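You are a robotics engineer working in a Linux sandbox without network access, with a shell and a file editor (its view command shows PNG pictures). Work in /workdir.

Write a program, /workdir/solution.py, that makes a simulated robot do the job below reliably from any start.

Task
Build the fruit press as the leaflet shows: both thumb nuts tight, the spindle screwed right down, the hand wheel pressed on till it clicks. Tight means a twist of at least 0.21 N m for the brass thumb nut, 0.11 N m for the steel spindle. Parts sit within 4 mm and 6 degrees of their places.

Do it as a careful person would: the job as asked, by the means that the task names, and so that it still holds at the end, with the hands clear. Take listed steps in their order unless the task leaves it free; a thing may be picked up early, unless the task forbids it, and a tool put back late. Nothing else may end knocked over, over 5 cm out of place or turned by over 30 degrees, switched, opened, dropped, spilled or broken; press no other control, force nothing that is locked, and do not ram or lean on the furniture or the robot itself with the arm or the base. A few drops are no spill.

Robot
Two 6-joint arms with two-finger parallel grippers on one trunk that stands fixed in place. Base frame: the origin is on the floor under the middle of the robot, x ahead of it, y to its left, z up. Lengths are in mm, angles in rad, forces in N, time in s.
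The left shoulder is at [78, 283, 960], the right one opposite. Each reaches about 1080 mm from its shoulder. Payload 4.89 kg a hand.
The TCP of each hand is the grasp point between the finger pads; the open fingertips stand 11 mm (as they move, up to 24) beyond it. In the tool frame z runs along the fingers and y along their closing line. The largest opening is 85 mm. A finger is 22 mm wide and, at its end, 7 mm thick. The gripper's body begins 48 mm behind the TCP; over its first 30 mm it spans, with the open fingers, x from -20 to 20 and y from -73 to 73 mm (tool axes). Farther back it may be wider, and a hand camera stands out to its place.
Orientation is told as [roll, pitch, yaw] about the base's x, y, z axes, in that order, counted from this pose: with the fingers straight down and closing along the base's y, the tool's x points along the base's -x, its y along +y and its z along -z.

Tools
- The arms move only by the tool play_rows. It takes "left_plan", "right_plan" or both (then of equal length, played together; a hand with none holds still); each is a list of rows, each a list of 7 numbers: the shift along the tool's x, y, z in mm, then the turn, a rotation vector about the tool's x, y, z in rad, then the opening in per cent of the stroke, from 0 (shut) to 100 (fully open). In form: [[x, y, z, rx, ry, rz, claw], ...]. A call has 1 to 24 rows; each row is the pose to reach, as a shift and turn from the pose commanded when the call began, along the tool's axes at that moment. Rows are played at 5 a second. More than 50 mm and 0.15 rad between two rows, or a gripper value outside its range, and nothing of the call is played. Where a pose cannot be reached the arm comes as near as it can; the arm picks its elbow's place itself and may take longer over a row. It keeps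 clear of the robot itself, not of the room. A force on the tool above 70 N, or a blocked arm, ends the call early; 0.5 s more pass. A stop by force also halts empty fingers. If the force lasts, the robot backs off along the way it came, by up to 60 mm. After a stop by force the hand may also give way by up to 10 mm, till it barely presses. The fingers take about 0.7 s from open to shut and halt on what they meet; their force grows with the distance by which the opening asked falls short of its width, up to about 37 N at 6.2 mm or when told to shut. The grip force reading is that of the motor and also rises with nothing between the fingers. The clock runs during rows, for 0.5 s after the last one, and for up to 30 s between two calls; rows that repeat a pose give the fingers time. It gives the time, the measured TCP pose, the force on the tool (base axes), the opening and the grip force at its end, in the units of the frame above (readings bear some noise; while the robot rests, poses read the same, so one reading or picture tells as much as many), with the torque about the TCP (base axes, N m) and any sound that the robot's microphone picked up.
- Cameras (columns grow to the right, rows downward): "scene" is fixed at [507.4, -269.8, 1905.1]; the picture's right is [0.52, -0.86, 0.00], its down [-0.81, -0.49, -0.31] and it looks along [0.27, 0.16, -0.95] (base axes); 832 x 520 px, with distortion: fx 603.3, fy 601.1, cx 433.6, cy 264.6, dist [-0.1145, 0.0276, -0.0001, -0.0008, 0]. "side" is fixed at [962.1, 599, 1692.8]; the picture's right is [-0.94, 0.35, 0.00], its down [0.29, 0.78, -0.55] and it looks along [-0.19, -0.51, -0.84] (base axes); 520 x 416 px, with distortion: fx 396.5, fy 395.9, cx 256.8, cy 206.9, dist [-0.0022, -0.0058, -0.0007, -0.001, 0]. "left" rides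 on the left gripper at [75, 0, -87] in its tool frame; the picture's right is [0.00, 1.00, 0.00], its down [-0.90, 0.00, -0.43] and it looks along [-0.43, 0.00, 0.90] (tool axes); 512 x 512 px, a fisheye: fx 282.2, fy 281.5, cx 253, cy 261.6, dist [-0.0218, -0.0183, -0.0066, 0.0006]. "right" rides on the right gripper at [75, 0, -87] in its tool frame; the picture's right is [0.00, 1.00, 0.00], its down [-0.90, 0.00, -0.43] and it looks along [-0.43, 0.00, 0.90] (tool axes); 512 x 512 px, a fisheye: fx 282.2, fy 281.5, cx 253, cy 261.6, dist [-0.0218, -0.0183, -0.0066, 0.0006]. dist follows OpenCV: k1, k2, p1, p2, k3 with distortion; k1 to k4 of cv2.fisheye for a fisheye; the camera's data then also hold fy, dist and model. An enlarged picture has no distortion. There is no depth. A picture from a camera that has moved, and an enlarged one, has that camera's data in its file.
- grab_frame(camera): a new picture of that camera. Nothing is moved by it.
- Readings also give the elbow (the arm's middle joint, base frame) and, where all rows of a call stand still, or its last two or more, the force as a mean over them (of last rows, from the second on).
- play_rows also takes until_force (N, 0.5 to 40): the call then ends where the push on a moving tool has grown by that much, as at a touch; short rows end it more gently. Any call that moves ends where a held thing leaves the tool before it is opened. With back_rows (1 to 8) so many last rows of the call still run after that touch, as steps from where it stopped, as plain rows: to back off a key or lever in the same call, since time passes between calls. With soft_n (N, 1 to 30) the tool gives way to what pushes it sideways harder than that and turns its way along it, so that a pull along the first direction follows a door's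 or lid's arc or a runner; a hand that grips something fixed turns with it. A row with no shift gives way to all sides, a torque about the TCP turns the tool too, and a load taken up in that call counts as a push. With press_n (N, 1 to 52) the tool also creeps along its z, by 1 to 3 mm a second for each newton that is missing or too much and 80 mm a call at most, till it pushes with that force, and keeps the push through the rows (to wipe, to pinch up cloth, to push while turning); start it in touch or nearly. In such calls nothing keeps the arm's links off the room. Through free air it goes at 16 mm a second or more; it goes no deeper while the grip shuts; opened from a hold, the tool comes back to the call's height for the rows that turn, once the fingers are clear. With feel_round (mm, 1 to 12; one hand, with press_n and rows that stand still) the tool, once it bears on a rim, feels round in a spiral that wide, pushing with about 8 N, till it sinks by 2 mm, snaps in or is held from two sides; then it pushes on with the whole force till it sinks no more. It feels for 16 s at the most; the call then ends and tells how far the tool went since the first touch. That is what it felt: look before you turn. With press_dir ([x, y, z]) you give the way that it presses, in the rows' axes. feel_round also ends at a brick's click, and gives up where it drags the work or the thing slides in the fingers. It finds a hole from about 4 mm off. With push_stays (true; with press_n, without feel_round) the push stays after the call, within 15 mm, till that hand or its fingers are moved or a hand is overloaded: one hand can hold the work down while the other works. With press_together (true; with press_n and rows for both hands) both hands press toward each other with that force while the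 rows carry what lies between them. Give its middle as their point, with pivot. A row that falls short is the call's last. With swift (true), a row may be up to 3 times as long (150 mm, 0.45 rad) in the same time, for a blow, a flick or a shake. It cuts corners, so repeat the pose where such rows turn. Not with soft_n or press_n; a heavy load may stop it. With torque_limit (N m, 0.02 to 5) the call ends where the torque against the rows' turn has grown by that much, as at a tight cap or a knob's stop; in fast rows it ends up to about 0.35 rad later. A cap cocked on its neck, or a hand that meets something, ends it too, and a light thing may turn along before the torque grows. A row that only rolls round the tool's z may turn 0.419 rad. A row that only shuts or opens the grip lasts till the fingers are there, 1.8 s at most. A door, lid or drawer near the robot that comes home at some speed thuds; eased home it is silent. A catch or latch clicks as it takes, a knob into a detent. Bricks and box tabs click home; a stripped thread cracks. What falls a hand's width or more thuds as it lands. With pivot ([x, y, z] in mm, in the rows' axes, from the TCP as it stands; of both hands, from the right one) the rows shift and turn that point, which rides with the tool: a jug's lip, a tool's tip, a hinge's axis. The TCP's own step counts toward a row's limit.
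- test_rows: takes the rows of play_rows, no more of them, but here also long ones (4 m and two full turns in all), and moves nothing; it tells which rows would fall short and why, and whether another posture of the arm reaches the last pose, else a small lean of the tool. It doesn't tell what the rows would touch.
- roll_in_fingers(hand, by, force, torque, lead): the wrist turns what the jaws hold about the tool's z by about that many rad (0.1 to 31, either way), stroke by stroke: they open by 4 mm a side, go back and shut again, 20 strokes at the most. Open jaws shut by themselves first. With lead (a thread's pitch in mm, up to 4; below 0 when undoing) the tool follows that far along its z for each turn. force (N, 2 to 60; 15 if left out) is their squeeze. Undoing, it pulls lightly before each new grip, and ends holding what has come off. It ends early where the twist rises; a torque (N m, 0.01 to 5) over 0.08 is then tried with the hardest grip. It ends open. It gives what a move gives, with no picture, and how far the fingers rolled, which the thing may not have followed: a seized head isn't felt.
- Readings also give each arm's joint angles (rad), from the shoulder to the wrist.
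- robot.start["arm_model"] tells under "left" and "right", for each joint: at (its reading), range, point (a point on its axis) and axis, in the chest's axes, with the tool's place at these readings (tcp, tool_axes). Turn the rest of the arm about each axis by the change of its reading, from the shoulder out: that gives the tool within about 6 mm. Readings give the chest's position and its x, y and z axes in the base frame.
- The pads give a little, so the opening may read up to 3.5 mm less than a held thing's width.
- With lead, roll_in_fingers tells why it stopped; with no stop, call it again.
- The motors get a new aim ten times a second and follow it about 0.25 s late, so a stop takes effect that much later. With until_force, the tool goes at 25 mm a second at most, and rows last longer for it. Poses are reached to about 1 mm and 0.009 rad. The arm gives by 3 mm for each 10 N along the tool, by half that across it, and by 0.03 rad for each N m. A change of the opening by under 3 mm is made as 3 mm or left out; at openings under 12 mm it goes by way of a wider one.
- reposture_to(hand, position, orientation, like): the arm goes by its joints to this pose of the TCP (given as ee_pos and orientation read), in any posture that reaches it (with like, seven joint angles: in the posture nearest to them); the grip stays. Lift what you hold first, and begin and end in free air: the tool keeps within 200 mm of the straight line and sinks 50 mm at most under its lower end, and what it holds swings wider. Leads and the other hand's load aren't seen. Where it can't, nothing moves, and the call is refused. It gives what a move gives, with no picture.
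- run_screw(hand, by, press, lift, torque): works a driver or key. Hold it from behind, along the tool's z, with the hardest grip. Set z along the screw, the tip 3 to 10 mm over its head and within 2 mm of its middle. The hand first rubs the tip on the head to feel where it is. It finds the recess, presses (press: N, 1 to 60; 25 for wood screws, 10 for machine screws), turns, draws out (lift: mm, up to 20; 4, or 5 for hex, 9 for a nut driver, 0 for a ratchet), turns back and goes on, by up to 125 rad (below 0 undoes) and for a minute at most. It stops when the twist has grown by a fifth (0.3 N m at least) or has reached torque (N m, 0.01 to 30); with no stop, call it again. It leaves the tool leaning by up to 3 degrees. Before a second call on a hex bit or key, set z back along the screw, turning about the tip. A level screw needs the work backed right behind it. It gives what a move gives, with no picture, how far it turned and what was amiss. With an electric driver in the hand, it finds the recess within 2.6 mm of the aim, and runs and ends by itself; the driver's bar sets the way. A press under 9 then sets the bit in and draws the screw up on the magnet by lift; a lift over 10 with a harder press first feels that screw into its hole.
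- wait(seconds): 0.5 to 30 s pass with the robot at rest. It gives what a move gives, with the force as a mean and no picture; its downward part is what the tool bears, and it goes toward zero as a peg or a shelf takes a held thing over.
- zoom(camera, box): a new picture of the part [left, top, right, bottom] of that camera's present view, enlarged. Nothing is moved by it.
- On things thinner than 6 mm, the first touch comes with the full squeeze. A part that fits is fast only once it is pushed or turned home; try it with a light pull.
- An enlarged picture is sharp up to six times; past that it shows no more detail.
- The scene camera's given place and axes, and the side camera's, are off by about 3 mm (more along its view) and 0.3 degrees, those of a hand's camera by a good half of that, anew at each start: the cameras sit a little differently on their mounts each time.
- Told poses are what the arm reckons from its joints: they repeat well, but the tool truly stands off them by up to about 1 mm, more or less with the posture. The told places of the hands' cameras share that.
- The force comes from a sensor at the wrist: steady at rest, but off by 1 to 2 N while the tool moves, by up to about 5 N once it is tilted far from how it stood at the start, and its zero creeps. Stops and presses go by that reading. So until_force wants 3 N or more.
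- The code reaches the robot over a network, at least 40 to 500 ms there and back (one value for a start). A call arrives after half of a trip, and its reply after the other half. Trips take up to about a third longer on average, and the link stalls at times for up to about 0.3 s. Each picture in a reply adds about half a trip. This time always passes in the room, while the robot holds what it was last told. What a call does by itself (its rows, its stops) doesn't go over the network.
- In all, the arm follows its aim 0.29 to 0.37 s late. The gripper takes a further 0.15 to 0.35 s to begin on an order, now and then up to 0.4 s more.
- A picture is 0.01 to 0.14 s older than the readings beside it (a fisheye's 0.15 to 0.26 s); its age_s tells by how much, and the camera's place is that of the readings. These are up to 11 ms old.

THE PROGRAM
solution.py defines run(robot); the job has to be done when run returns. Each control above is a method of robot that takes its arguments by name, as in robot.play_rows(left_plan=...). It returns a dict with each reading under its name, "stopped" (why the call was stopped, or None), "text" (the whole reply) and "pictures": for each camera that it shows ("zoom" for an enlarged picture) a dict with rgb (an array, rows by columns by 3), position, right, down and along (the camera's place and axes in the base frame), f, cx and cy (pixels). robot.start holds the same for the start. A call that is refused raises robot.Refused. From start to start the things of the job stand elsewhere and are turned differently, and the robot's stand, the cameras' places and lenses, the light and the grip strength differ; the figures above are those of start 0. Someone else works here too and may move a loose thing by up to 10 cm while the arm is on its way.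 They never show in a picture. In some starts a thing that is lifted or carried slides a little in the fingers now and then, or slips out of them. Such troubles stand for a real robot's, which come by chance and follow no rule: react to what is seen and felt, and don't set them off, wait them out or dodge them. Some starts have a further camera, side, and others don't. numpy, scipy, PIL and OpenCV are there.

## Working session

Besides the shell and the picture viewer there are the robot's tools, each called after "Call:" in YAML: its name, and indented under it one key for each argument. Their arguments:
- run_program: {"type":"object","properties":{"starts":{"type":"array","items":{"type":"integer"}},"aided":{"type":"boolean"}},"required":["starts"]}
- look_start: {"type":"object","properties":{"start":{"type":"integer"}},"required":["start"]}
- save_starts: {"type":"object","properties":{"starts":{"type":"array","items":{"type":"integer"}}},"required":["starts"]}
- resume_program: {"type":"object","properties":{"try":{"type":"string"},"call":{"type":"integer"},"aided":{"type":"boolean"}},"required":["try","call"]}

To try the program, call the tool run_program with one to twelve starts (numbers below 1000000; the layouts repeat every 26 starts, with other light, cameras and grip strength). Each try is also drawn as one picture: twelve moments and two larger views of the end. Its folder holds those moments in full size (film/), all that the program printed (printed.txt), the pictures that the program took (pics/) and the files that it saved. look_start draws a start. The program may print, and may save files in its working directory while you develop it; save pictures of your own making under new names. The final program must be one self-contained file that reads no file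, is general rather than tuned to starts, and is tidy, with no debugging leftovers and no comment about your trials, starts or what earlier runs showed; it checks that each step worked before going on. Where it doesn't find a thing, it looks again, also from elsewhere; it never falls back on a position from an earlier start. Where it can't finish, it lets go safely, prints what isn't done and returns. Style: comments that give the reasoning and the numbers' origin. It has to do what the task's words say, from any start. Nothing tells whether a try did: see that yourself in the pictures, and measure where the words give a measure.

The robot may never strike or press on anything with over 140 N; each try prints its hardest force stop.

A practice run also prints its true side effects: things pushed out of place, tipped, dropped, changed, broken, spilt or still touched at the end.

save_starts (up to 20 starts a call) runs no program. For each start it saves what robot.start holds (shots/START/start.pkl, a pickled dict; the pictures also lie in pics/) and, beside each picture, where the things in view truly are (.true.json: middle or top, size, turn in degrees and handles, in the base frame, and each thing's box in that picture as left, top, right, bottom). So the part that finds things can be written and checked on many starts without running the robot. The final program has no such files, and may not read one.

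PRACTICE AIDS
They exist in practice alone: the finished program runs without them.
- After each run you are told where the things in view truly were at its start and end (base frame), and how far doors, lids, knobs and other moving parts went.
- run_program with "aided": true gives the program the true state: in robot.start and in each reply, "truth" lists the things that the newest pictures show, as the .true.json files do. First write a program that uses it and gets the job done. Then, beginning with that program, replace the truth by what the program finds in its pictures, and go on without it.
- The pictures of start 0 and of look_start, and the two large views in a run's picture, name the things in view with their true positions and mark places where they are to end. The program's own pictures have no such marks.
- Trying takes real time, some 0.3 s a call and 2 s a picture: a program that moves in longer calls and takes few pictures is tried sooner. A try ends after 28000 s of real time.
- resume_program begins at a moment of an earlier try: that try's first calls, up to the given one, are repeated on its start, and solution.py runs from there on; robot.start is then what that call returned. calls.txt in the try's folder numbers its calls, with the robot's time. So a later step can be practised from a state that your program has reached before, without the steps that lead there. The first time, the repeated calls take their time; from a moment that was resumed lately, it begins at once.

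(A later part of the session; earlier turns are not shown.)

```bash
cd /workdir && cat src/50_bench.py
```

```text
# ---------------------------------------------------------------- what stands on the table

def resting(kind, degrees, spin=0.0, height=0.0):
    """A part spun about its axis and tipped toward x, its lowest point at a height over the origin."""
    T = pose(turn=np.radians(degrees) * Y) @ pose(turn=spin * Z)
    points = carry(T, SHAPES[kind].edges[:, :3])
    return shifted(T, height * Z - np.r_[(points.min(0) + points.max(0))[:2] / 2, points[:, 2].min()])


# The ways that parts rest on a flat top, the likeliest first; all others only stand. The spindle lies on its
# collar, or on the collar's edge and its tip; the plate on its disc's edge and its stem. A stave may lie with
# one end on something, or with both.
STANDING, UPSIDE_DOWN = np.eye(4), resting("nut", 180)
RESTS = collections.defaultdict(lambda: [STANDING], {
    "spindle": [resting("spindle", 90), resting("spindle", 77)],
    "plate": [STANDING, resting("plate", 109)],
    "nut": [STANDING, resting("nut", 90)],
    "stave": [resting("stave", 90, np.pi / 2), resting("stave", 90), STANDING, resting("stave", 72, np.pi / 2),
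              resting("stave", 72, np.pi / 2, RACK_H), resting("stave", 50, np.pi / 2, RACK_H / 2)],
})
# The share of its edges that a thing must show. Bare table gives under 0.2, clutter up to 0.4.
SEEN, FOUND = 0.3, 0.43
BALL = 58.0         # the radius of the arm's wrist joints


class Thing:
    def __init__(self, kind, T):
        self.kind, self.shape, self.T = kind, SHAPES[kind], T
        self.holder = None      # the rack or block that it stands in, or the pan once it is fitted
        self.astray = False     # it may not be where T says
        self.dropped = False    # it has slipped out of the fingers
        self.trip = []          # the pose and holder that it was last taken from, and those that it was meant for

    @property
    def fitted(self):
        return self.holder is not None and self.holder.kind == "pan"

    @property
    def fallen(self):
        """Whether it lies, or may: a dropped stave or nut comes to rest in ways that look alike from afar."""
        return tilt_of(self.T) > 0.2 or self.dropped and self.kind in ("stave", "nut")

    @property
    def middle(self):
        return carry(self.T, np.mean(self.shape.bounds, 0))


def alike(shape, T):
    """The poses that look like T; for a round part, one every 15 degrees. A stave's ends are alike too."""
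    step = shape.period or np.pi / 12
    ends = [T, T @ pose(STAVE_H * Z, X * np.pi)] if shape is SHAPES["stave"] else [T]
    return [end @ upright(0, 0, 0, step * k) for end in ends for k in range(round(2 * np.pi / step))]


def enlarged(robot, camera):
    """The table's region in a fixed camera's enlarged pictures, at about 1 mm a pixel."""
    lens = robot.start["pictures"][camera]
    frame = np.array(lens["rgb"].shape[1::-1])
    xs, ys = np.meshgrid(np.arange(540, 1260, 30), np.arange(-800, 640, 30))
    local = carry(inverse(camera_pose(lens)), np.c_[xs.ravel(), ys.ravel(), np.full(xs.size, TABLE_Z)])
    local = local[length(local[:, :2]) < 1.1 * local[:, 2]]
    matrix = np.array([[lens["f"], 0, lens["cx"]], [0, lens["fy"], lens["cy"]], [0, 0, 1]])
    pixels = cv2.projectPoints(local, np.zeros(3), np.zeros(3), matrix, np.array(lens["dist"], float))[0][:, 0]
    pixels = pixels[((pixels > 0) & (pixels < frame)).all(1)]
    size = frame * min(1, 0.9 * lens["f"] / np.median(local[:, 2]))
    low = np.minimum(pixels.min(0), frame - size)
    high = np.maximum(low, pixels.max(0) - size)
    corners = itertools.product(*(np.linspace(a, b, int(np.ceil((b - a) / (0.9 * s))) + 1)
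                                  for a, b, s in zip(low, high, size)))
    boxes = [[int(edge) for edge in (*corner, *(corner + size))] for corner in corners
             if (np.abs(pixels - corner - size / 2) < 0.45 * size).all(1).any()]
    return stitch([robot.zoom(camera=camera, box=box)["pictures"]["zoom"] for box in boxes])


def search(view, shape, rests, low, high, yaws=None, cell=2.0):
    """The best pose of a shape resting between low and high, and the share of its edges that show."""
    if shape is SHAPES["spindle"]:
        T, quality = spot_ribbed(view, shape, rests[0], low, high)
        if quality < SEEN:
            return None, quality
        place = T @ inverse(rests[0])       # its edges then tell how it rests
        return best_of(fit(view, shape, place @ rest, [3, 3, 0, 0, 0, 0.08], place) for rest in rests)[0], quality
    best = None, 0.0
    for rest in rests:
        reach = length(carry(rest, shape.edges[:, :3])[:, :2]).max()
        turn = min(0.15, 4 * cell / reach) if shape.period or rest is not STANDING else 0
        for rank, T in enumerate(spot(view, shape, rest, low, high, yaws, cell)):
            T, quality = fit(view, shape, T, [3 * cell, 3 * cell, 0, 0, 0, turn], pose((T @ inverse(rest))[:3, 3]))
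            # The poorer matches of the coarse search, and the less likely rests, more often fit by chance.
            best = best_of([best, (T, quality * view.weight(shape, T) - 0.02 * rank - 0.05 * (rest is not rests[0]))])
    return best


class Bench:
    """The table and the things on it."""

    def __init__(self):
        self.table = None
        self.things = []
        self.tried = collections.Counter()      # how often a thing was gone for with an arm and a grip

    def all(self, kind):
        return [thing for thing in self.things if thing.kind == kind]

    def one(self, kind):
        return self.all(kind)[0]

    def loose(self, kind):
        return [thing for thing in self.all(kind) if not thing.fitted]

    def shapes(self, *but, near=None):
        return [(thing.shape, thing.T) for thing in self.things
                if thing not in but and (near is None or length(thing.middle[:2] - near[:2]) < 260)]

    def add(self, kind, T, holder=None):
        self.things.append(Thing(kind, T))
        self.things[-1].holder = holder
        return self.things[-1]

    def put(self, thing, T):
        """Moves a thing in the plan, with all that stands in it."""
        for other in self.things:
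            if other.holder is thing:
                self.put(other, T @ inverse(thing.T) @ other.T)
        thing.T = T

    def holes(self, thing):
        """The free holes that a thing could stand in, each with its rack or block."""
        holder, places = {"stave": ("rack", RACK_SLOTS), "spindle": ("block", [BLOCK_HOLE])}.get(thing.kind, (None, []))
        taken = [other.T for other in self.all(thing.kind) if other is not thing and other.holder]
        return [(stand.T @ place, stand) for stand in self.all(holder) for place in places
                if not stand.astray and all(apart(stand.T @ place, T) > 10 for T in taken)]

    def on_table(self, points, margin):
        return (np.abs(carry(inverse(self.table), points)[..., :2]) < TABLE_HALF - margin).all()

    # -- finding things

    def region(self, view):
        """The corners of the part of the table that a view covers."""
        low, high = self.table[:2, 3] - TABLE_HALF + 12, self.table[:2, 3] + TABLE_HALF - 12
        if view.tool is None:
            return low, high
        return np.maximum(low, view.eye[:2] - 300), np.minimum(high, view.eye[:2] + 380)

    def blanked(self, view, but):
        return view.without(self.shapes(*but) + view.blockers + [(SHAPES["table"], self.table)])

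    def find(self, view, kind, rests, low, high, but=()):
        """The likeliest pose of one more thing of this kind on the table, and the share of its edges that show."""
        yaws = np.arange(-0.6, 0.6, 0.03) if kind == "print" else None        # the leaflet faces the robot
        cell = 1.0 if max(high - low) < 100 else {"print": 4.0, "pan": 4.0}.get(kind, 2.0)
        T, quality = search(self.blanked(view, but), SHAPES[kind], rests, low, high, yaws, cell)
        note("find", kind, T, quality)
        return T, quality

    def find_stave(self, view, low, high, but):
        """As find, for a fallen stave. It may lean on things or stand on a rack, so it is fitted in all six ways."""
        shape, others = SHAPES["stave"], self.shapes(*but)
        view = self.blanked(view, [*but, *self.all("rack"), self.one("pan")])

        def rated(T, quality):
            """Less for a pose that floats, or that cuts into something."""
            skin = carry(T, shape.skin)
            room = min(skin[:, 2].min() - TABLE_Z, *(other.distance(carry(inverse(at), skin), 9) for other, at in others))
            return T, quality * view.weight(shape, T, others) - 0.04 * max(0, abs(room) - 2)

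        found = [rated(*fit(view, shape, T, [6, 6, 0, 0, 0, 0.15], pose(carry(T, STAVE_H / 2 * Z)), others))
                 for rest in RESTS["stave"] for T in spot(view, shape, rest, low, high, count=4)]
        for rack, slot, lean in itertools.product(self.all("rack"), RACK_SLOTS, (-0.36, -0.18, 0, 0.18, 0.36)):
            stood = rack.T @ slot @ pose(turn=lean * X)
            if (np.abs(stood[:2, 3] - (low + high) / 2) < (high - low) / 2 + 40).all():
                on_top = shifted(stood, (RACK_H - slot[2, 3] + 4 * abs(lean)) * Z)
                found.append(rated(*fit(view, shape, on_top, [16, 21, 0, 0.09, 0, 0.2], others=others)))
                if abs(lean) < 0.2:
                    found.append(rated(*fit(view, shape, stood, [2, 2, 0, 0.09, 0, 0.03], others=others)))
        for T, quality in sorted(found, key=lambda pair: -pair[1])[:8]:
            for scale in (1, 0.5, 0.3):     # it is least sure along the line of sight
                frame = pose(carry(T, STAVE_H / 2 * Z))
                along = unit(frame[:3, 3] - view.eye)
                across = unit(np.cross(view.camera[:3, 1], along))
                frame[:3, :3] = np.c_[across, np.cross(along, across), along]
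                T, quality = fit(view, shape, T, scale * np.array([3, 3, 14, 0.2, 0.2, 0.08]), frame, others)
            found.append(rated(T, quality - 0.05))
        note("find stave", *best_of(found))
        return best_of(found)

    def find_again(self, view, thing, lost, low, high):
        """As find, for a known thing that may have fallen; also gives the holder that it then stands in."""
        if thing.kind == "stave":
            T, quality = self.find_stave(view, low, high, lost)
            T = max(alike(thing.shape, T), key=lambda T: T[2, 2])
            return T, quality, next((rack for hole, rack in self.holes(thing) if length((T - hole)[:3, 3]) < 6), None)
        contents = [other for other in self.things if other.holder is thing]
        T, quality = self.find(view, thing.kind, RESTS[thing.kind], low, high, lost + contents)
        if T is not None and contents:      # of the poses that look alike, this one keeps them in the right holes
            T = max(alike(thing.shape, T), key=lambda T: (T * thing.T)[:3, :3].sum())
        return T, quality, None

    def survey(self, views):
        """Finds everything, the large things first; takes further views only while something is missing."""
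        missing = ["pan", "full rack", "full rack", "ring", "hoop", "bar", "print", "wheel", "plate", "block",
                   "nut", "nut", "spindle"]
        for view in views:
            if self.table is None:
                # The table stands square before the robot, its front edge within arm's reach.
                T, quality = search(view, SHAPES["table"], [STANDING], (800, -400), (1200, 400), [0], 5.0)
                if quality < SEEN:
                    continue
                self.table = T
            missing = [kind for kind in missing if not self._enter(view, kind)]
            if not missing:
                return
        if missing != ["print"]:
            raise Trouble("not found on the table: " + ", ".join(missing))

    def _enter(self, view, kind):
        if kind == "spindle":
            for block in self.all("block"):
                T, quality = fit(view, SHAPES[kind], block.T @ BLOCK_HOLE, [3, 3, 0, 0, 0, 0], others=self.shapes())
                note("spindle in block", quality)
                if quality > FOUND:
                    return self.add(kind, block.T @ BLOCK_HOLE, block)
        T, quality = self.find(view, kind, RESTS[kind][:1], *self.region(view))
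        if quality < (SEEN if kind == "print" else FOUND):
            return None
        if kind == "full rack":
            rack = self.add("rack", T)
            return [self.add("stave", T @ slot, rack) for slot in RACK_SLOTS]
        return self.add("leaflet" if kind == "print" else kind, T)

    def resurvey(self, views):
        """Finds again whatever is astray or no longer shows in its place, the large things first."""
        lost = None
        for view in views:
            if lost is None:
                lost = [thing for thing in self.things if thing.astray or not self._stays(view, thing)]
            for thing in sorted(lost, key=lambda thing: -np.ptp(thing.shape.hull, axis=0)[:2].max()):
                if self._relocate(view, thing, lost):
                    lost.remove(thing)
            note("lost", [thing.kind for thing in lost])
            if not lost:
                return
        for thing in lost:
            if thing.fitted:
                print(f"The {thing.kind} was felt to go home, but no camera shows it clearly.")
                thing.astray = False
        if any(thing.astray for thing in lost):
            raise Trouble("not found again: " + ", ".join(thing.kind for thing in lost if thing.astray))

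    def _match(self, view, thing, T):
        """The pose near T in which a thing shows best, and how well."""
        middle = carry(T, np.mean(thing.shape.bounds, 0))
        T, quality = fit(view, thing.shape, T, [6, 6, 0, 0, 0, 0.05], pose(middle), self.shapes(thing))
        keep(thing.kind, view, thing.shape, T, self.shapes(thing), quality, thing.T)
        return T, quality

    def _stays(self, view, thing):
        """Whether a thing shows in its place. A rack that has slid along itself would, but its staves would not."""
        if thing.kind == "leaflet" or thing.holder:
            return True
        if thing.kind == "rack" and any(stave.astray and stave.holder is thing for stave in self.all("stave")):
            return False
        T, quality = self._match(view, thing, thing.T)
        return quality > FOUND and (thing.kind == "pan" or apart(T, thing.T) < 4.5)

    def _relocate(self, view, thing, lost):
        """Takes the best match of these: where it was or was bound for, a hole to stand in, the open table."""
        places = [(thing.T, thing.holder), *thing.trip[1:], *self.holes(thing)]
        matches = [(self._match(view, thing, T)[1], T, holder) for T, holder in places]
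        T, quality, holder = self.find_again(view, thing, lost, *self.region(view))
        if T is not None and (apart(T, thing.T) > 3 or not thing.holder):
            # So many poses are tried for a stave that one of them has to be clearly better than a known place.
            matches.append((quality - 0.1 * (thing.kind == "stave" and quality > FOUND + 0.1), T, holder))
        quality, T, holder = max(matches, key=lambda match: match[0])
        if quality < FOUND:
            return False
        self.put(thing, T)
        thing.holder, thing.astray = holder, False
        return True

    # -- keeping clear

    def clearance(self, arm, T, gap, but=(), load=np.zeros((0, 3)), limit=20.0):
        """The room round the fingertips, and round the rest of the hand, its load's points and the wrist."""
        skin = gripper_shape(gap).skin
        tips = skin[:, 2] > -5
        groups = carry(T, skin[tips]), carry(T, np.vstack([skin[~tips], load])), arm.joints(T)
        things = [thing for thing in self.things if thing not in but]
        boxes = np.reshape([carry(thing.T, thing.shape.hull) for thing in things], (-1, 8, 3))
        lows, highs = boxes.min(1), boxes.max(1)
        rooms = []
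        for points, radius in zip(groups, (0, 0, BALL)):
            low, high = points.min(0), points.max(0)
            room = min(limit + radius, low[2] - TABLE_Z)
            for k in np.nonzero(((lows < high + room) & (highs > low - room)).all(1))[0]:
                room = things[k].shape.distance(carry(inverse(things[k].T), points), room)
            rooms.append(room - radius)
        return rooms[0], min(rooms[1:])
```

```bash
cd /workdir && cat src/60_plan.py
```

```text
# ---------------------------------------------------------------- choosing grips and ways

# Where each part may be pinched: the point between the pads, the way the camera looks, the width
# there, and the lowest that a fingertip may go. That is 2.5 mm over what the part stands on or,
# for the ring, over the pan's octagon; for the wheel over its spokes. Later entries are second
# choices: the shallow ones keep a leaning finger over the next stave, or the knuckles over the pan's rim.
PINCHES = {
    "ring": [((0, SLOT_R, 12), 0, 18, 7.6)],
    "stave": [((x, 0, STAVE_H - 13), 0, 8, STAVE_H - 27) for x in (0, -7, 7)]
    + [((0, y, STAVE_H - 13), np.pi / 2, 30, STAVE_H - 27) for y in (0, 9)] + [((0, 0, STAVE_H - 5), 0, 8, STAVE_H - 11)],
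    "hoop": [((0, 51.3, 9), 0, 19, 2.5)],
    "plate": [((0, 0, PLATE_H - 14), 0, 18, PLATE_H - 30)],
    "bar": [((0, 0, 12), 0, 28, 2.5), ((0, 0, 15), 0, 28, 10.0)],
    "nut": [((0, 0, 9.5), 0, 29, 3.0)],
    "spindle": [((0, 0, 45), 0, 26, COLLAR_LOW + 1.5)],
    "wheel": [((0, 0, 17), 0, 25, 10.0)],
}
LEANS = np.radians([0, 15, -15, 30, -30, 45, -45, 60, -60, 72, -72])
CROSSWISE = np.radians([90, -90, 108, -108, 125, -125])     # these serve only to lay a lying part elsewhere
SLACK = 10.0        # the fingers come and go this much wider than the part
LOOK_FROM = 60.0    # from this far back the camera sees a part over the fingertips
LEAVE_BY = 28.0     # and this far back the tips are well clear of it
CLEAR_TOP = TABLE_Z + PLATE_H + 12      # above every loose part, wherever someone may have put it
NO_WAY = 1e3


class Grip:
    """How a hand holds a part: the tool's pose in the part's frame."""

    def __init__(self, point, facing, width, depth, lean, slant, second):
        # A slanting pad dips a corner: it is 11 mm from its middle to its side.
        bite = np.clip((depth - 11 * np.sin(slant)) / np.cos(slant), -5.0 if depth < 3 else 1.0, 14.0)
        self.pose = pose(point) @ tool_axes(facing, lean) @ pose((bite - fingertip(width)) * Z)
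        self.width, self.lean = width, lean
        self.cost = (lean / 0.5) ** 2 + 0.3 * (lean > 0) + 0.8 * second


@functools.cache
def grips(kind, lying):
    """The grips in which the hand touches the part with nothing but its pads, the plainest first."""
    if kind == "nut" and lying:
        # It is turned over by two quarter turns, standing on its edge between them. Leaning by 60 degrees
        # and aimed over its middle, the pads cover its rim and stay 2 mm over the table at both ends of a turn.
        found = [Grip((0, 0, 15.5), 0, 29, 13.5, -np.pi / 3, np.pi / 3, False) for _ in range(2)]
        found.append(Grip((0, 0, 5), 0, 29, 3.0, 0.0, 0.0, False))      # to get it to where there is room for that
        for grip in found[1:]:
            grip.pose = inverse(UPSIDE_DOWN) @ grip.pose
        return found
    found = []
    leans = [*LEANS, *CROSSWISE] if lying else LEANS
    for (rank, (point, facing, width, lowest)), lean in itertools.product(enumerate(PINCHES[kind]), leans):
        depth, slant = point[2] - lowest, abs(lean)
        if lying:
            rest = next(rest for rest in RESTS[kind] if rest is not STANDING)
            depth, slant = carry(rest, point[2] * Z)[2] - 1.8, abs(tilt_of(rest) - slant)
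        for flip in (0, np.pi) if point[0] or point[1] else (0,):
            grip = Grip(point, facing + flip, width, depth, lean, min(slant, 1.4), rank > 0)
            hand = gripper_shape(width + SLACK).skin
            if min(SHAPES[kind].distance(carry(back(grip.pose, by), hand), 3.0) for by in (0, 15, 30)) > 2:
                found.append(grip)
    return sorted(found, key=lambda grip: grip.cost)


def back(T, by):
    return T @ pose(-by * Z)


def reach_cost(arm, tool, rise, retreat):
    """How awkward it is for the arm to take this pose, to rise from it and to draw back from it."""
    if abs(tool[2, 1]) > 0.15 or tool[2, 2] > -0.25:    # the fingers close level and point down
        return NO_WAY
    if abs(arm.roll(tool)) > ROLL_LIMIT - 0.2:          # a closer look may ask for another turn
        return NO_WAY
    spare = min(arm.spare(T) for T in (tool, shifted(tool, rise * Z), back(tool, retreat)))
    return 4 * np.exp(-spare / 15) + 0.25 * abs(arm.roll(tool)) if spare > 5 else NO_WAY


def room_cost(bench, arm, thing, tool, width, rise):
    """How tight it is round the open hand on its way in and out, and round the shut one as it rises."""
    checks = [(back(tool, by), width + SLACK) for by in (0, 15, 35, LOOK_FROM)]
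    checks += [(shifted(tool, up * Z), width) for up in np.linspace(0, rise, int(rise / 15) + 2)[1:]]
    tips, rest = np.inf, np.inf
    for T, gap in checks:
        tips, rest = np.minimum((tips, rest), bench.clearance(arm, T, gap, (thing,), limit=12.0))
        if tips < 1.0 or rest < 2.5:
            return NO_WAY
    return 3 * np.exp(-tips / 1.5) + 14 * np.exp(-rest / 3.5) - 0.45    # nothing at the limit


def best_station(bench, arm, thing, T, grip, rise, limit, retreat=LEAVE_BY):
    """Of the poses that look like T the easiest with this grip, after its cost; None from limit on."""
    best = limit, None
    costs = [(reach_cost(arm, variant @ grip.pose, rise, retreat), variant) for variant in alike(thing.shape, T)]
    for cost, variant in sorted(costs, key=lambda pair: pair[0]):
        if cost + 0.3 < best[0]:        # a smaller gain is not worth the reckoning
            cost += room_cost(bench, arm, thing, variant @ grip.pose, grip.width, rise)
            best = min(best, (cost, variant), key=lambda pair: pair[0])
    return best


def depth_in(holder):
    """How deep things stand in a holder; in the pan it is the rim's height over the floor."""
    return {"rack": RACK_H - 8, "block": BLOCK_H - 6, "pan": 13}.get(holder and holder.kind, 0)


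def lift_of(thing):
    """How far a thing goes straight up to be free."""
    return depth_in(thing.holder) + 12


@dataclasses.dataclass
class Transfer:
    """One hand's way of bringing a thing from start to goal."""
    arm: Arm
    thing: Thing
    grip: Grip
    start: np.ndarray
    goal: np.ndarray

    def passable(self, bench, rise):
        """Whether there are routes to the thing, with it to the goal, and away from there."""
        arm, grip = self.arm, self.grip
        take, leave = self.start @ grip.pose, self.goal @ grip.pose
        legs = ((shifted(take, lift_of(self.thing) * Z), shifted(leave, rise * Z), grip.width, self.thing, inverse(grip.pose)),
                (arm.parking, back(take, LOOK_FROM), grip.width + SLACK),
                (arm.farthest(leave, -leave[:3, 2], LOOK_FROM), arm.parking, grip.width + SLACK))
        return all(plan_route(bench, arm, *leg) for leg in legs)


def plan_transfer(bench, arms, things, goal, rise, square=False):
    """The easiest Transfer of one of the things to a goal that it comes down on from rise above, or None.

    With square the tool's z must be the part's axis, as it has to be for screwing.
    """
    best, ends, limit = None, {}, 40.0
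    for rank, thing in enumerate(things):
        for grip, arm in itertools.product(grips(thing.kind, tilt_of(thing.T) > 1), arms):
            # The first things are preferred, and a way that has not failed yet.
            left = limit - grip.cost - 0.5 * rank - 2 * bench.tried[thing, arm, grip]
            if left <= 0 or square and grip.pose[2, 2] > -0.99:
                continue
            if (grip, arm) not in ends:
                ends[grip, arm] = best_station(bench, arm, thing, goal, grip, rise, limit - grip.cost)
            leave, end = ends[grip, arm]
            if end is not None and leave < left:
                take, start = best_station(bench, arm, thing, thing.T, grip, lift_of(thing), left - leave, LOOK_FROM)
                plan = Transfer(arm, thing, grip, start, end)
                if start is not None and plan.passable(bench, rise):
                    best, limit = plan, limit + take + leave - left
    note("cost", limit)
    return best


def plan_route(bench, arm, start, goal, gap, load=None, hold=None):
    """Waypoints to a goal: up, across at the lowest height that is clear, and down; None if there is no way."""
    skin = carry(hold, load.shape.skin) if load else np.zeros((0, 3))
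    outline = np.vstack([gripper_shape(gap).skin, skin])

    def room(T):
        return min(bench.clearance(arm, T, gap, [load], skin, 12.0))

    def free(waypoints, need):
        """A correction may have led the arm past its margins; on its way out of there they are waived."""
        poses = [T for A, B in zip(waypoints, waypoints[1:]) for T in arm.between(A, B, 10.0, 0.07)]
        reached = (arm.spare(T) > 3 for T in poses)
        if arm.spare(start) <= 3 < arm.spare(goal):
            reached = itertools.dropwhile(lambda fine: not fine, reached)
        return all(reached) and all(room(T) >= need for T in poses[::-1])

    def climb(T, z):
        """Straight up as far as the arm reaches, the rest of the way slanting toward its base."""
        rise = max(0, z - T[2, 3])
        return [T, arm.farthest(T, Z, rise), arm.within_reach(shifted(T, rise * Z), 6.0)]

    needs = [min(3.0, room(T) - 0.5) for T in (start, goal)]
    if apart(start, goal) < 40 and free([start, goal], min(needs)):
        return [goal]
    floor = max(T[2, 3] + CLEAR_TOP - carry(T, outline)[:, 2].min() for T in (start, goal))
    across = np.cross(unit((goal - start)[:3, 3] * [1, 1, 0]), Z)
    for z in np.arange(floor, 1160, 15):
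        up, down = climb(start, z), climb(goal, z)[::-1]
        if min(room(up[-1]), room(down[0])) < 11 or not (free(up, needs[0]) and free(down, needs[1])):
            continue
        line = arm.between(up[-1], down[0], 5.0, 0.05)
        detours = [[arm.within_reach(shifted(line[len(line) // 2], side * across))] for side in (0, 80, -80, 160, -160)]
        for via in [[], *detours]:
            if free([up[-1], *via, down[0]], 11.0):
                route = up + via + down
                return [B for A, B in zip(route, route[1:]) if not np.allclose(A, B, atol=0.01)]
    return None
```

```bash
cd /workdir && cat src/70_hands.py
```

```text
# ---------------------------------------------------------------- taking and placing

SURE = 0.38         # the share of its edges that a thing shows at the least from close by
# Where a part that lands on a rim is tried next: the mouths take it from about 1.3 mm off.
PECKS = [radius * heading(angle) for radius, count in ((1.4, 6), (2.8, 8), (4.4, 4))
         for angle in np.arange(count) * 2 * np.pi / count]
WIDE = ("pan", "ring", "hoop", "bar", "wheel", "rack")     # their size in a picture tells their distance


def lean_of(T, goal):
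    return np.arccos(np.clip(T[:3, 2] @ goal[:3, 2], -1, 1))


def reach_spare(arm, point, along=-Z):
    """The arm's spare length with the fingers at a point, pointing that way."""
    facing = unit((point - arm.base) * [1, 1, 0])
    side = unit(np.cross(facing, along))
    T = pose(point)
    T[:3, :3] = np.c_[np.cross(side, along), side, along]
    return arm.spare(T)


class Hands:
    """Both arms at work on the bench, one at a time."""

    def __init__(self, robot):
        self.robot = robot
        self.arms = [Arm(robot, side) for side in ("left", "right")]
        self.bench = Bench()

    def travel(self, arm, goal):
        """Goes to a goal, the other arm out of the way. It comes down feeling, for things may have been moved."""
        for other in self.arms:
            if other is not arm and apart(other.aim, other.parking) > 5 and goal is not arm.parking:
                self.travel(other, other.parking)
        route = plan_route(self.bench, arm, arm.aim, goal, max(arm.gap, arm.opening), arm.held, arm.hold)
        if route is None:
            raise Trouble(f"the {arm.side} arm has no clear way")
        if len(route) > 1 and route[-2][2, 3] > goal[2, 3] + 15:
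            arm.free_move(*route[:-1])
            arm.free_move(goal, mm=12, until_force=15)
        else:
            arm.free_move(*route)

    # -- looking

    def picture(self, arm, thing, margin, centre=Z, within=np.inf):
        """The hand's picture of a thing, or of its edges within a distance of a centre, and what may hide it."""
        others = self.bench.shapes(thing, near=thing.middle)
        eye = carry(arm.aim, arm.mount[:3, 3])
        points = in_sight(thing.shape, thing.T, eye, others + [(gripper_shape(arm.gap), arm.aim)])[0]
        points = points[length(points - centre) < within]
        return arm.look([points if len(points) > 11 else carry(thing.T, thing.shape.hull)], margin), others

    def sight(self, arm, thing, spans, centre=None, within=np.inf, level=False):
        """A thing's pose as the hand's camera sees it now; spans are along and about the base's axes.

        With level, the thing's known height sets the arm's right: it is told up to 2 mm off, and a
        slanting look turns that into an error to the side.
        """
        centre = thing.middle if centre is None else centre
        view, others = self.picture(arm, thing, 3 + max(spans), centre, within)
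        T, quality = fit(view, thing.shape, thing.T, spans, pose(centre), others)
        if thing.kind == "stave" and thing.holder:      # it may lean in its slot
            leaning = [T @ pose(-lean * 45 * Y, -lean * X) for lean in (-0.13, -0.08, -0.04, 0.04, 0.08, 0.13)]
            T, quality = refit(view, thing.shape, T, [1, 1.5, 0, 0.015, 0, 0.01], T, others, leaning)
        if level:
            freed, better = fit(view, thing.shape, T, [3, 3, 3, 0, 0, min(spans[5], 0.02)], pose(centre), others)
            if better > max(0.55, quality - 0.02):
                T, quality = freed, better
        keep(thing.kind, view, thing.shape, T, others, quality, thing.T)
        if quality < SURE:
            thing.astray = True
            raise Trouble(f"the {thing.kind} does not show where it should be")
        if level:
            arm.level(T[2, 3] - thing.T[2, 3])
            T[2, 3] = thing.T[2, 3]
        return T

    def sight_load(self, arm):
        """Measures how the load sits in the fingers; it may have slid or turned between the pads."""
        thing, level = arm.held, unit(arm.aim[:3, 0] * [1, 1, 0])
        thing.T = arm.aim @ arm.hold
        view, others = self.picture(arm, thing, 9)
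        slides = [(-drop * Z, turn) for drop in range(-6, 19, 3) for turn in (-0.05, 0, 0.05)]
        slides += [(0 * Z, turn) for turn in np.arange(-0.24, 0.25, 0.04)] + [(by * level, 0) for by in (-3.5, 3.5)]
        rivals = [shifted(arm.aim @ pose(turn=turn * Y) @ arm.hold, shift) for shift, turn in slides]
        # A turn is doubted: a slight one can lay two edges of a face that is seen edge-on onto one clear line.
        T, quality = refit(view, thing.shape, thing.T, [1.5, 1, 1.5, 0.015, 0.02, 0.02], arm.aim, others, rivals, 0.07)
        keep(thing.kind, view, thing.shape, T, others, quality, arm.aim @ arm.hold)
        if quality > SEEN:
            hold = inverse(arm.aim) @ T
            arm.slid += length((inverse(hold) - inverse(arm.hold))[:3, 3])
            thing.T, arm.hold = T, hold

    def hover(self, thing, distance, roll=0.0):
        """Brings the nearer hand over a thing, at least that far off, to look at it; gives its arm."""
        arm = max(self.arms, key=lambda arm: reach_spare(arm, thing.middle))
        facing = np.arctan2(*(thing.middle - arm.base)[1::-1])
        lean = np.clip((40 - reach_spare(arm, thing.middle + distance * Z)) / 400, 0, 0.6)
        arm.opening = FULL_GAP
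        for extra in range(0, 200, 20):
            tool = pose(thing.middle) @ tool_axes(facing, lean) @ pose(turn=roll * Z)
            tool = arm.within_reach(back(tool, distance + extra))
            if min(self.bench.clearance(arm, tool, FULL_GAP)) > 12:
                break
        self.travel(arm, tool)
        return arm

    def inspect(self, thing):
        """Finds a fallen part afresh from above: from afar, the way that it lies is easily mistaken."""
        if not thing.fallen:
            return
        middle = thing.middle[:2]
        for roll in (0, 1.3, -1.3):     # this swings the camera round to other sides of it
            view = self.hover(thing, 120, roll).look([carry(thing.T, thing.shape.hull)], 35)
            T, quality, holder = self.bench.find_again(view, thing, [thing], middle - 40, middle + 40)
            keep(thing.kind, view, thing.shape, thing.T if T is None else T, [], quality, thing.T)
            thing.astray = quality < FOUND
            if not thing.astray:
                break
        else:
            raise Trouble(f"the {thing.kind} does not lie where it seemed to")
        if thing.kind == "nut" and tilt_of(T) < 1:      # upside down it has the same outline, but its hub shows
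            turned = fit(view, thing.shape, T @ UPSIDE_DOWN, [3, 3, 0, 0, 0, 0])[0]
            note("hub", fit(view, SHAPES["hub"], turned, [0.5, 0.5, 0, 0, 0, 0])[1])
            if fit(view, SHAPES["hub"], turned, [0.5, 0.5, 0, 0, 0, 0])[1] > SURE:
                T = turned
        thing.T, thing.holder = T, holder

    def confirm(self, arm, thing, goal, holder):
        """Checks in a picture that a thing sits at its goal, within the task's 4 mm and 6 degrees."""
        thing.T = goal
        view, others = self.picture(arm, thing, 10)
        turn = 0.03 if thing.shape.period else 0
        # A stave has 5 degrees of play in its slot, but its foot cannot go anywhere.
        snug = [1.5, 1.5, 1.5, 0.09 if thing.kind == "stave" else 0.02, 0.02, turn]
        rival = fit(view, thing.shape, goal, [4, 4, 13, 0, 0, 3 * turn], goal, others)[0]
        T, quality = refit(view, thing.shape, goal, snug, goal, others, [rival])
        keep(thing.kind, view, thing.shape, T, others, quality, goal)
        thing.holder, thing.astray = holder, quality < SEEN
        if thing.astray:
            raise Trouble(f"the {thing.kind} does not show in its place")
        off = length((T - goal)[:3, 3])
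        if off > 4 or length(turn_of(inverse(goal) @ T)) > 0.105:
            thing.T, thing.holder = T, None
            raise Trouble(f"the {thing.kind} sits {off:.1f} mm off its place")
        if thing.kind == "stave":
            thing.T = T

    # -- taking

    def approach(self, arm, thing, grip):
        """Brings the open fingers round a thing, measuring it on the way."""
        arm.width, arm.opening = grip.width, grip.width + SLACK
        tool = thing.T @ grip.pose
        self.travel(arm, arm.farthest(tool, -tool[:3, 2], LOOK_FROM))
        turn = 0.15 if thing.shape.period or abs(thing.T[2, 2]) < 0.9 else 0
        on_table = abs(thing.T[2, 3] - TABLE_Z) < 0.1
        thing.T = self.sight(arm, thing, [14, 14, 0, 0, 0, turn], level=on_table and thing.kind in WIDE)
        if arm.spare(thing.T @ grip.pose) < 1:
            raise Trouble(f"the {thing.kind} is not within this reach after all")
        thing.astray = True             # until the fingers are safely round it
        arm.free_move(back(thing.T @ grip.pose, LEAVE_BY), mm=10, until_force=8)
        arm.free_move(thing.T @ grip.pose, mm=6, until_force=6)

    def take(self, plan):
        arm, thing, grip = plan.arm, plan.thing, plan.grip
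        thing.T = plan.start
        self.bench.tried[thing, arm, grip] += 1
        self.approach(arm, thing, grip)
        arm.set_gap(0, 2)
        note("gripped", arm.gap, arm.force)
        if not arm.grips:
            raise Trouble(f"the fingers shut to {arm.gap:.0f} mm on the {thing.kind}")
        arm.held, arm.hold, arm.slid = thing, inverse(grip.pose), 0.0
        thing.trip = [(thing.T, thing.holder), (plan.goal, None)]
        rise, thing.holder, thing.astray, thing.dropped = lift_of(thing), None, False, False
        arm.free_move(shifted(arm.aim, rise * Z), mm=6)

    # -- placing

    def bring(self, arm, goal, joint):
        """Holds the load over its goal; gives the goal as measured on the joint's gauge from there.

        The same camera sees the load and the gauge, so its own error and the arm's drop out.
        """
        gauge = joint.gauge
        self.travel(arm, shifted(goal, joint.rise * Z) @ inverse(arm.hold) @ pose(joint.aside * Y))
        if not arm.grips:
            raise Trouble(f"the {arm.held.kind} slipped out of the fingers")
        self.sight_load(arm)
        if gauge is None:
            return goal
        span = 8 if gauge.kind == "pan" or gauge.fitted else 18     # a rack or block has been seen only from afar
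        turn = span / 133 if gauge.shape.period and joint.within > 60 else 0
        T = self.sight(arm, gauge, [span, span, 0, 0, 0, turn], goal[:3, 3], joint.within, gauge.kind in ("ring", "rack"))
        change, whole = T @ inverse(gauge.T), gauge.holder or gauge
        self.bench.put(whole, change @ whole.T)
        return change @ goal

    def lower(self, arm, goal, height):
        """Lowers the load from a height over its goal till it bears; gives by how much it stopped short."""
        tool = goal @ inverse(arm.hold)
        arm.free_move(shifted(tool, height * Z), mm=10, until_force=8)
        arm.move(shifted(tool, -1.5 * Z), mm=2.5, until_force=8)
        short = arm.measured[2, 3] - tool[2, 3]
        note("lowered", arm.reply["stopped"], short, arm.force, arm.gap)
        if not arm.grips:
            raise Trouble(f"the {arm.held.kind} slipped out of the fingers")
        return short

    def insert(self, arm, goal, joint):
        """Sets the load into its goal. If it lands on a rim, measures again and then tries round about."""
        # A slide along the line of sight hardly shows. On its rim a ring stops 6 mm short, a stave over 9.
        home = {"ring": 3.0, "stave": 6.0}.get(arm.held.kind, 4.0)
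        for offsets in ([0 * Z], [0 * Z] + PECKS):
            goal = self.bring(arm, goal, joint)
            height = joint.rise - 6
            for offset in offsets:
                short = self.lower(arm, shifted(goal, goal[:3, :3] @ offset), height)
                if short < home:
                    arm.free_move(arm.measured)     # takes the strain off, which would flick a light part
                    return goal
                height = short + 3
                arm.free_move(shifted(arm.aim, 3 * Z), mm=3)
            arm.free_move(shifted(goal, joint.rise * Z) @ inverse(arm.hold), mm=8)
            if arm.slid > 6:        # what hangs by the fingertips would be knocked out of them
                break
        raise Trouble(f"the {arm.held.kind} stops {short:.0f} mm short of its place")

    def let_go(self, arm):
        """Opens the fingers and draws them back. A load is astray until it has been seen again."""
        if arm.held:
            thing, arm.held = arm.held, None
            thing.T, thing.holder = (arm.measured @ arm.hold, None) if arm.grips else thing.trip[0]
            thing.astray, thing.dropped = True, not arm.grips
        arm.set_gap(arm.width + SLACK, 2)
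        arm.free_move(arm.farthest(arm.aim, -arm.aim[:3, 2], LOOK_FROM), mm=12)

    def straighten(self, stave, goal):
        """Stands a stave upright that leans in its slot: shut fingertips bear on its top and draw it over."""
        best = 40.0, None
        for facing, lean, arm in itertools.product(np.arange(4) * np.pi / 4, LEANS[:5], self.arms):
            tip = pose((-9 * np.sign(lean), 0, -fingertip(0)))          # leaning, the tips touch with an edge
            touch = types.SimpleNamespace(pose=pose(STAVE_H * Z) @ tool_axes(facing, lean) @ tip, width=0)
            cost, end = best_station(self.bench, arm, stave, goal, touch, 12, best[0] - abs(lean))
            if end is not None:
                best = cost + abs(lean), (arm, end @ touch.pose)
        if best[1] is None:
            return
        arm, tool = best[1]
        arm.opening = 0
        self.travel(arm, arm.farthest(tool, -tool[:3, 2], LOOK_FROM))
        self.confirm(arm, stave, goal, stave.holder)
        over = carry(goal, STAVE_H * Z) - carry(stave.T, STAVE_H * Z) + (stave.T - goal)[:3, 3]
        tool = shifted(tool, carry(stave.T, STAVE_H * Z) - carry(goal, STAVE_H * Z))
        arm.free_move(shifted(tool, 8 * Z), mm=10)
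        arm.move(shifted(tool, -3 * Z), mm=1, until_force=3)
        note("touch", arm.reply["stopped"], arm.measured[2, 3] - tool[2, 3], arm.force, over)
        bearing = shifted(arm.aim, -1.2 * Z)        # the arm gives by that much at 4 N
        arm.move(bearing, shifted(bearing, over * [1, 1, 0]), mm=1)
        note("drawn", arm.force)
        arm.free_move(shifted(arm.aim, 6 * Z), mm=1.5)
        arm.free_move(arm.farthest(arm.aim, -arm.aim[:3, 2], LOOK_FROM), mm=12)
        self.confirm(arm, stave, goal, stave.holder)

    # -- fastening

    def screw(self, arm, thing, grip, joint, seat):
        """Turns a part, which stands on its thread, until it is down on its seat and takes the torque."""
        arm.held, thing.astray, tool = None, False, thing.T @ grip.pose
        if lean_of(arm.aim, tool) > 0.02 or length((arm.aim - tool)[:3, 3]) > 1.5:
            arm.set_gap(arm.width + SLACK, 2)       # it has slid: the tool must turn about the part's own axis
            arm.free_move(tool, mm=2)
        for _ in range(8):
            # 19 rad is what a call gets through in its minute.
            reply = self.robot.roll_in_fingers(hand=arm.side, by=19, torque=joint.torque, lead=joint.lead)
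            arm.heard(reply)
            arm.opening, before = arm.gap, thing.T[2, 3]
            thing.T[2, 3] = max(seat, before - joint.lead * reply["fingers rolled"] / (2 * np.pi))
            # The tool follows the lead only in part, so it is set on the part afresh each time.
            arm.free_move(shifted(thing.T @ grip.pose, 4 * Z))
            thing.T = self.sight(arm, thing, [1.5, 1.5, 6, 0, 0, 0])
            note("screwed", reply["stopped"], reply["fingers rolled"], thing.T[2, 3] - seat, before - thing.T[2, 3])
            if "torque asked" in (reply["stopped"] or "") and thing.T[2, 3] < seat + 1.8:
                return
            arm.free_move(thing.T @ grip.pose, mm=4)
        raise Trouble(f"the {thing.kind} did not come tight")

    def press(self, arm):
        """Pushes the load on till it clicks; push fits need up to 30 N."""
        for force in (36, 48):
            arm.play([arm.aim] * 14, press_n=force)
            note("pressed", arm.measured @ arm.hold, arm.force, arm.reply.get("heard"))
            if any(sound in str(arm.reply.get("heard")) for sound in ("snap", "click")):
                return
        raise Trouble(f"the {arm.held.kind} did not click home")
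```

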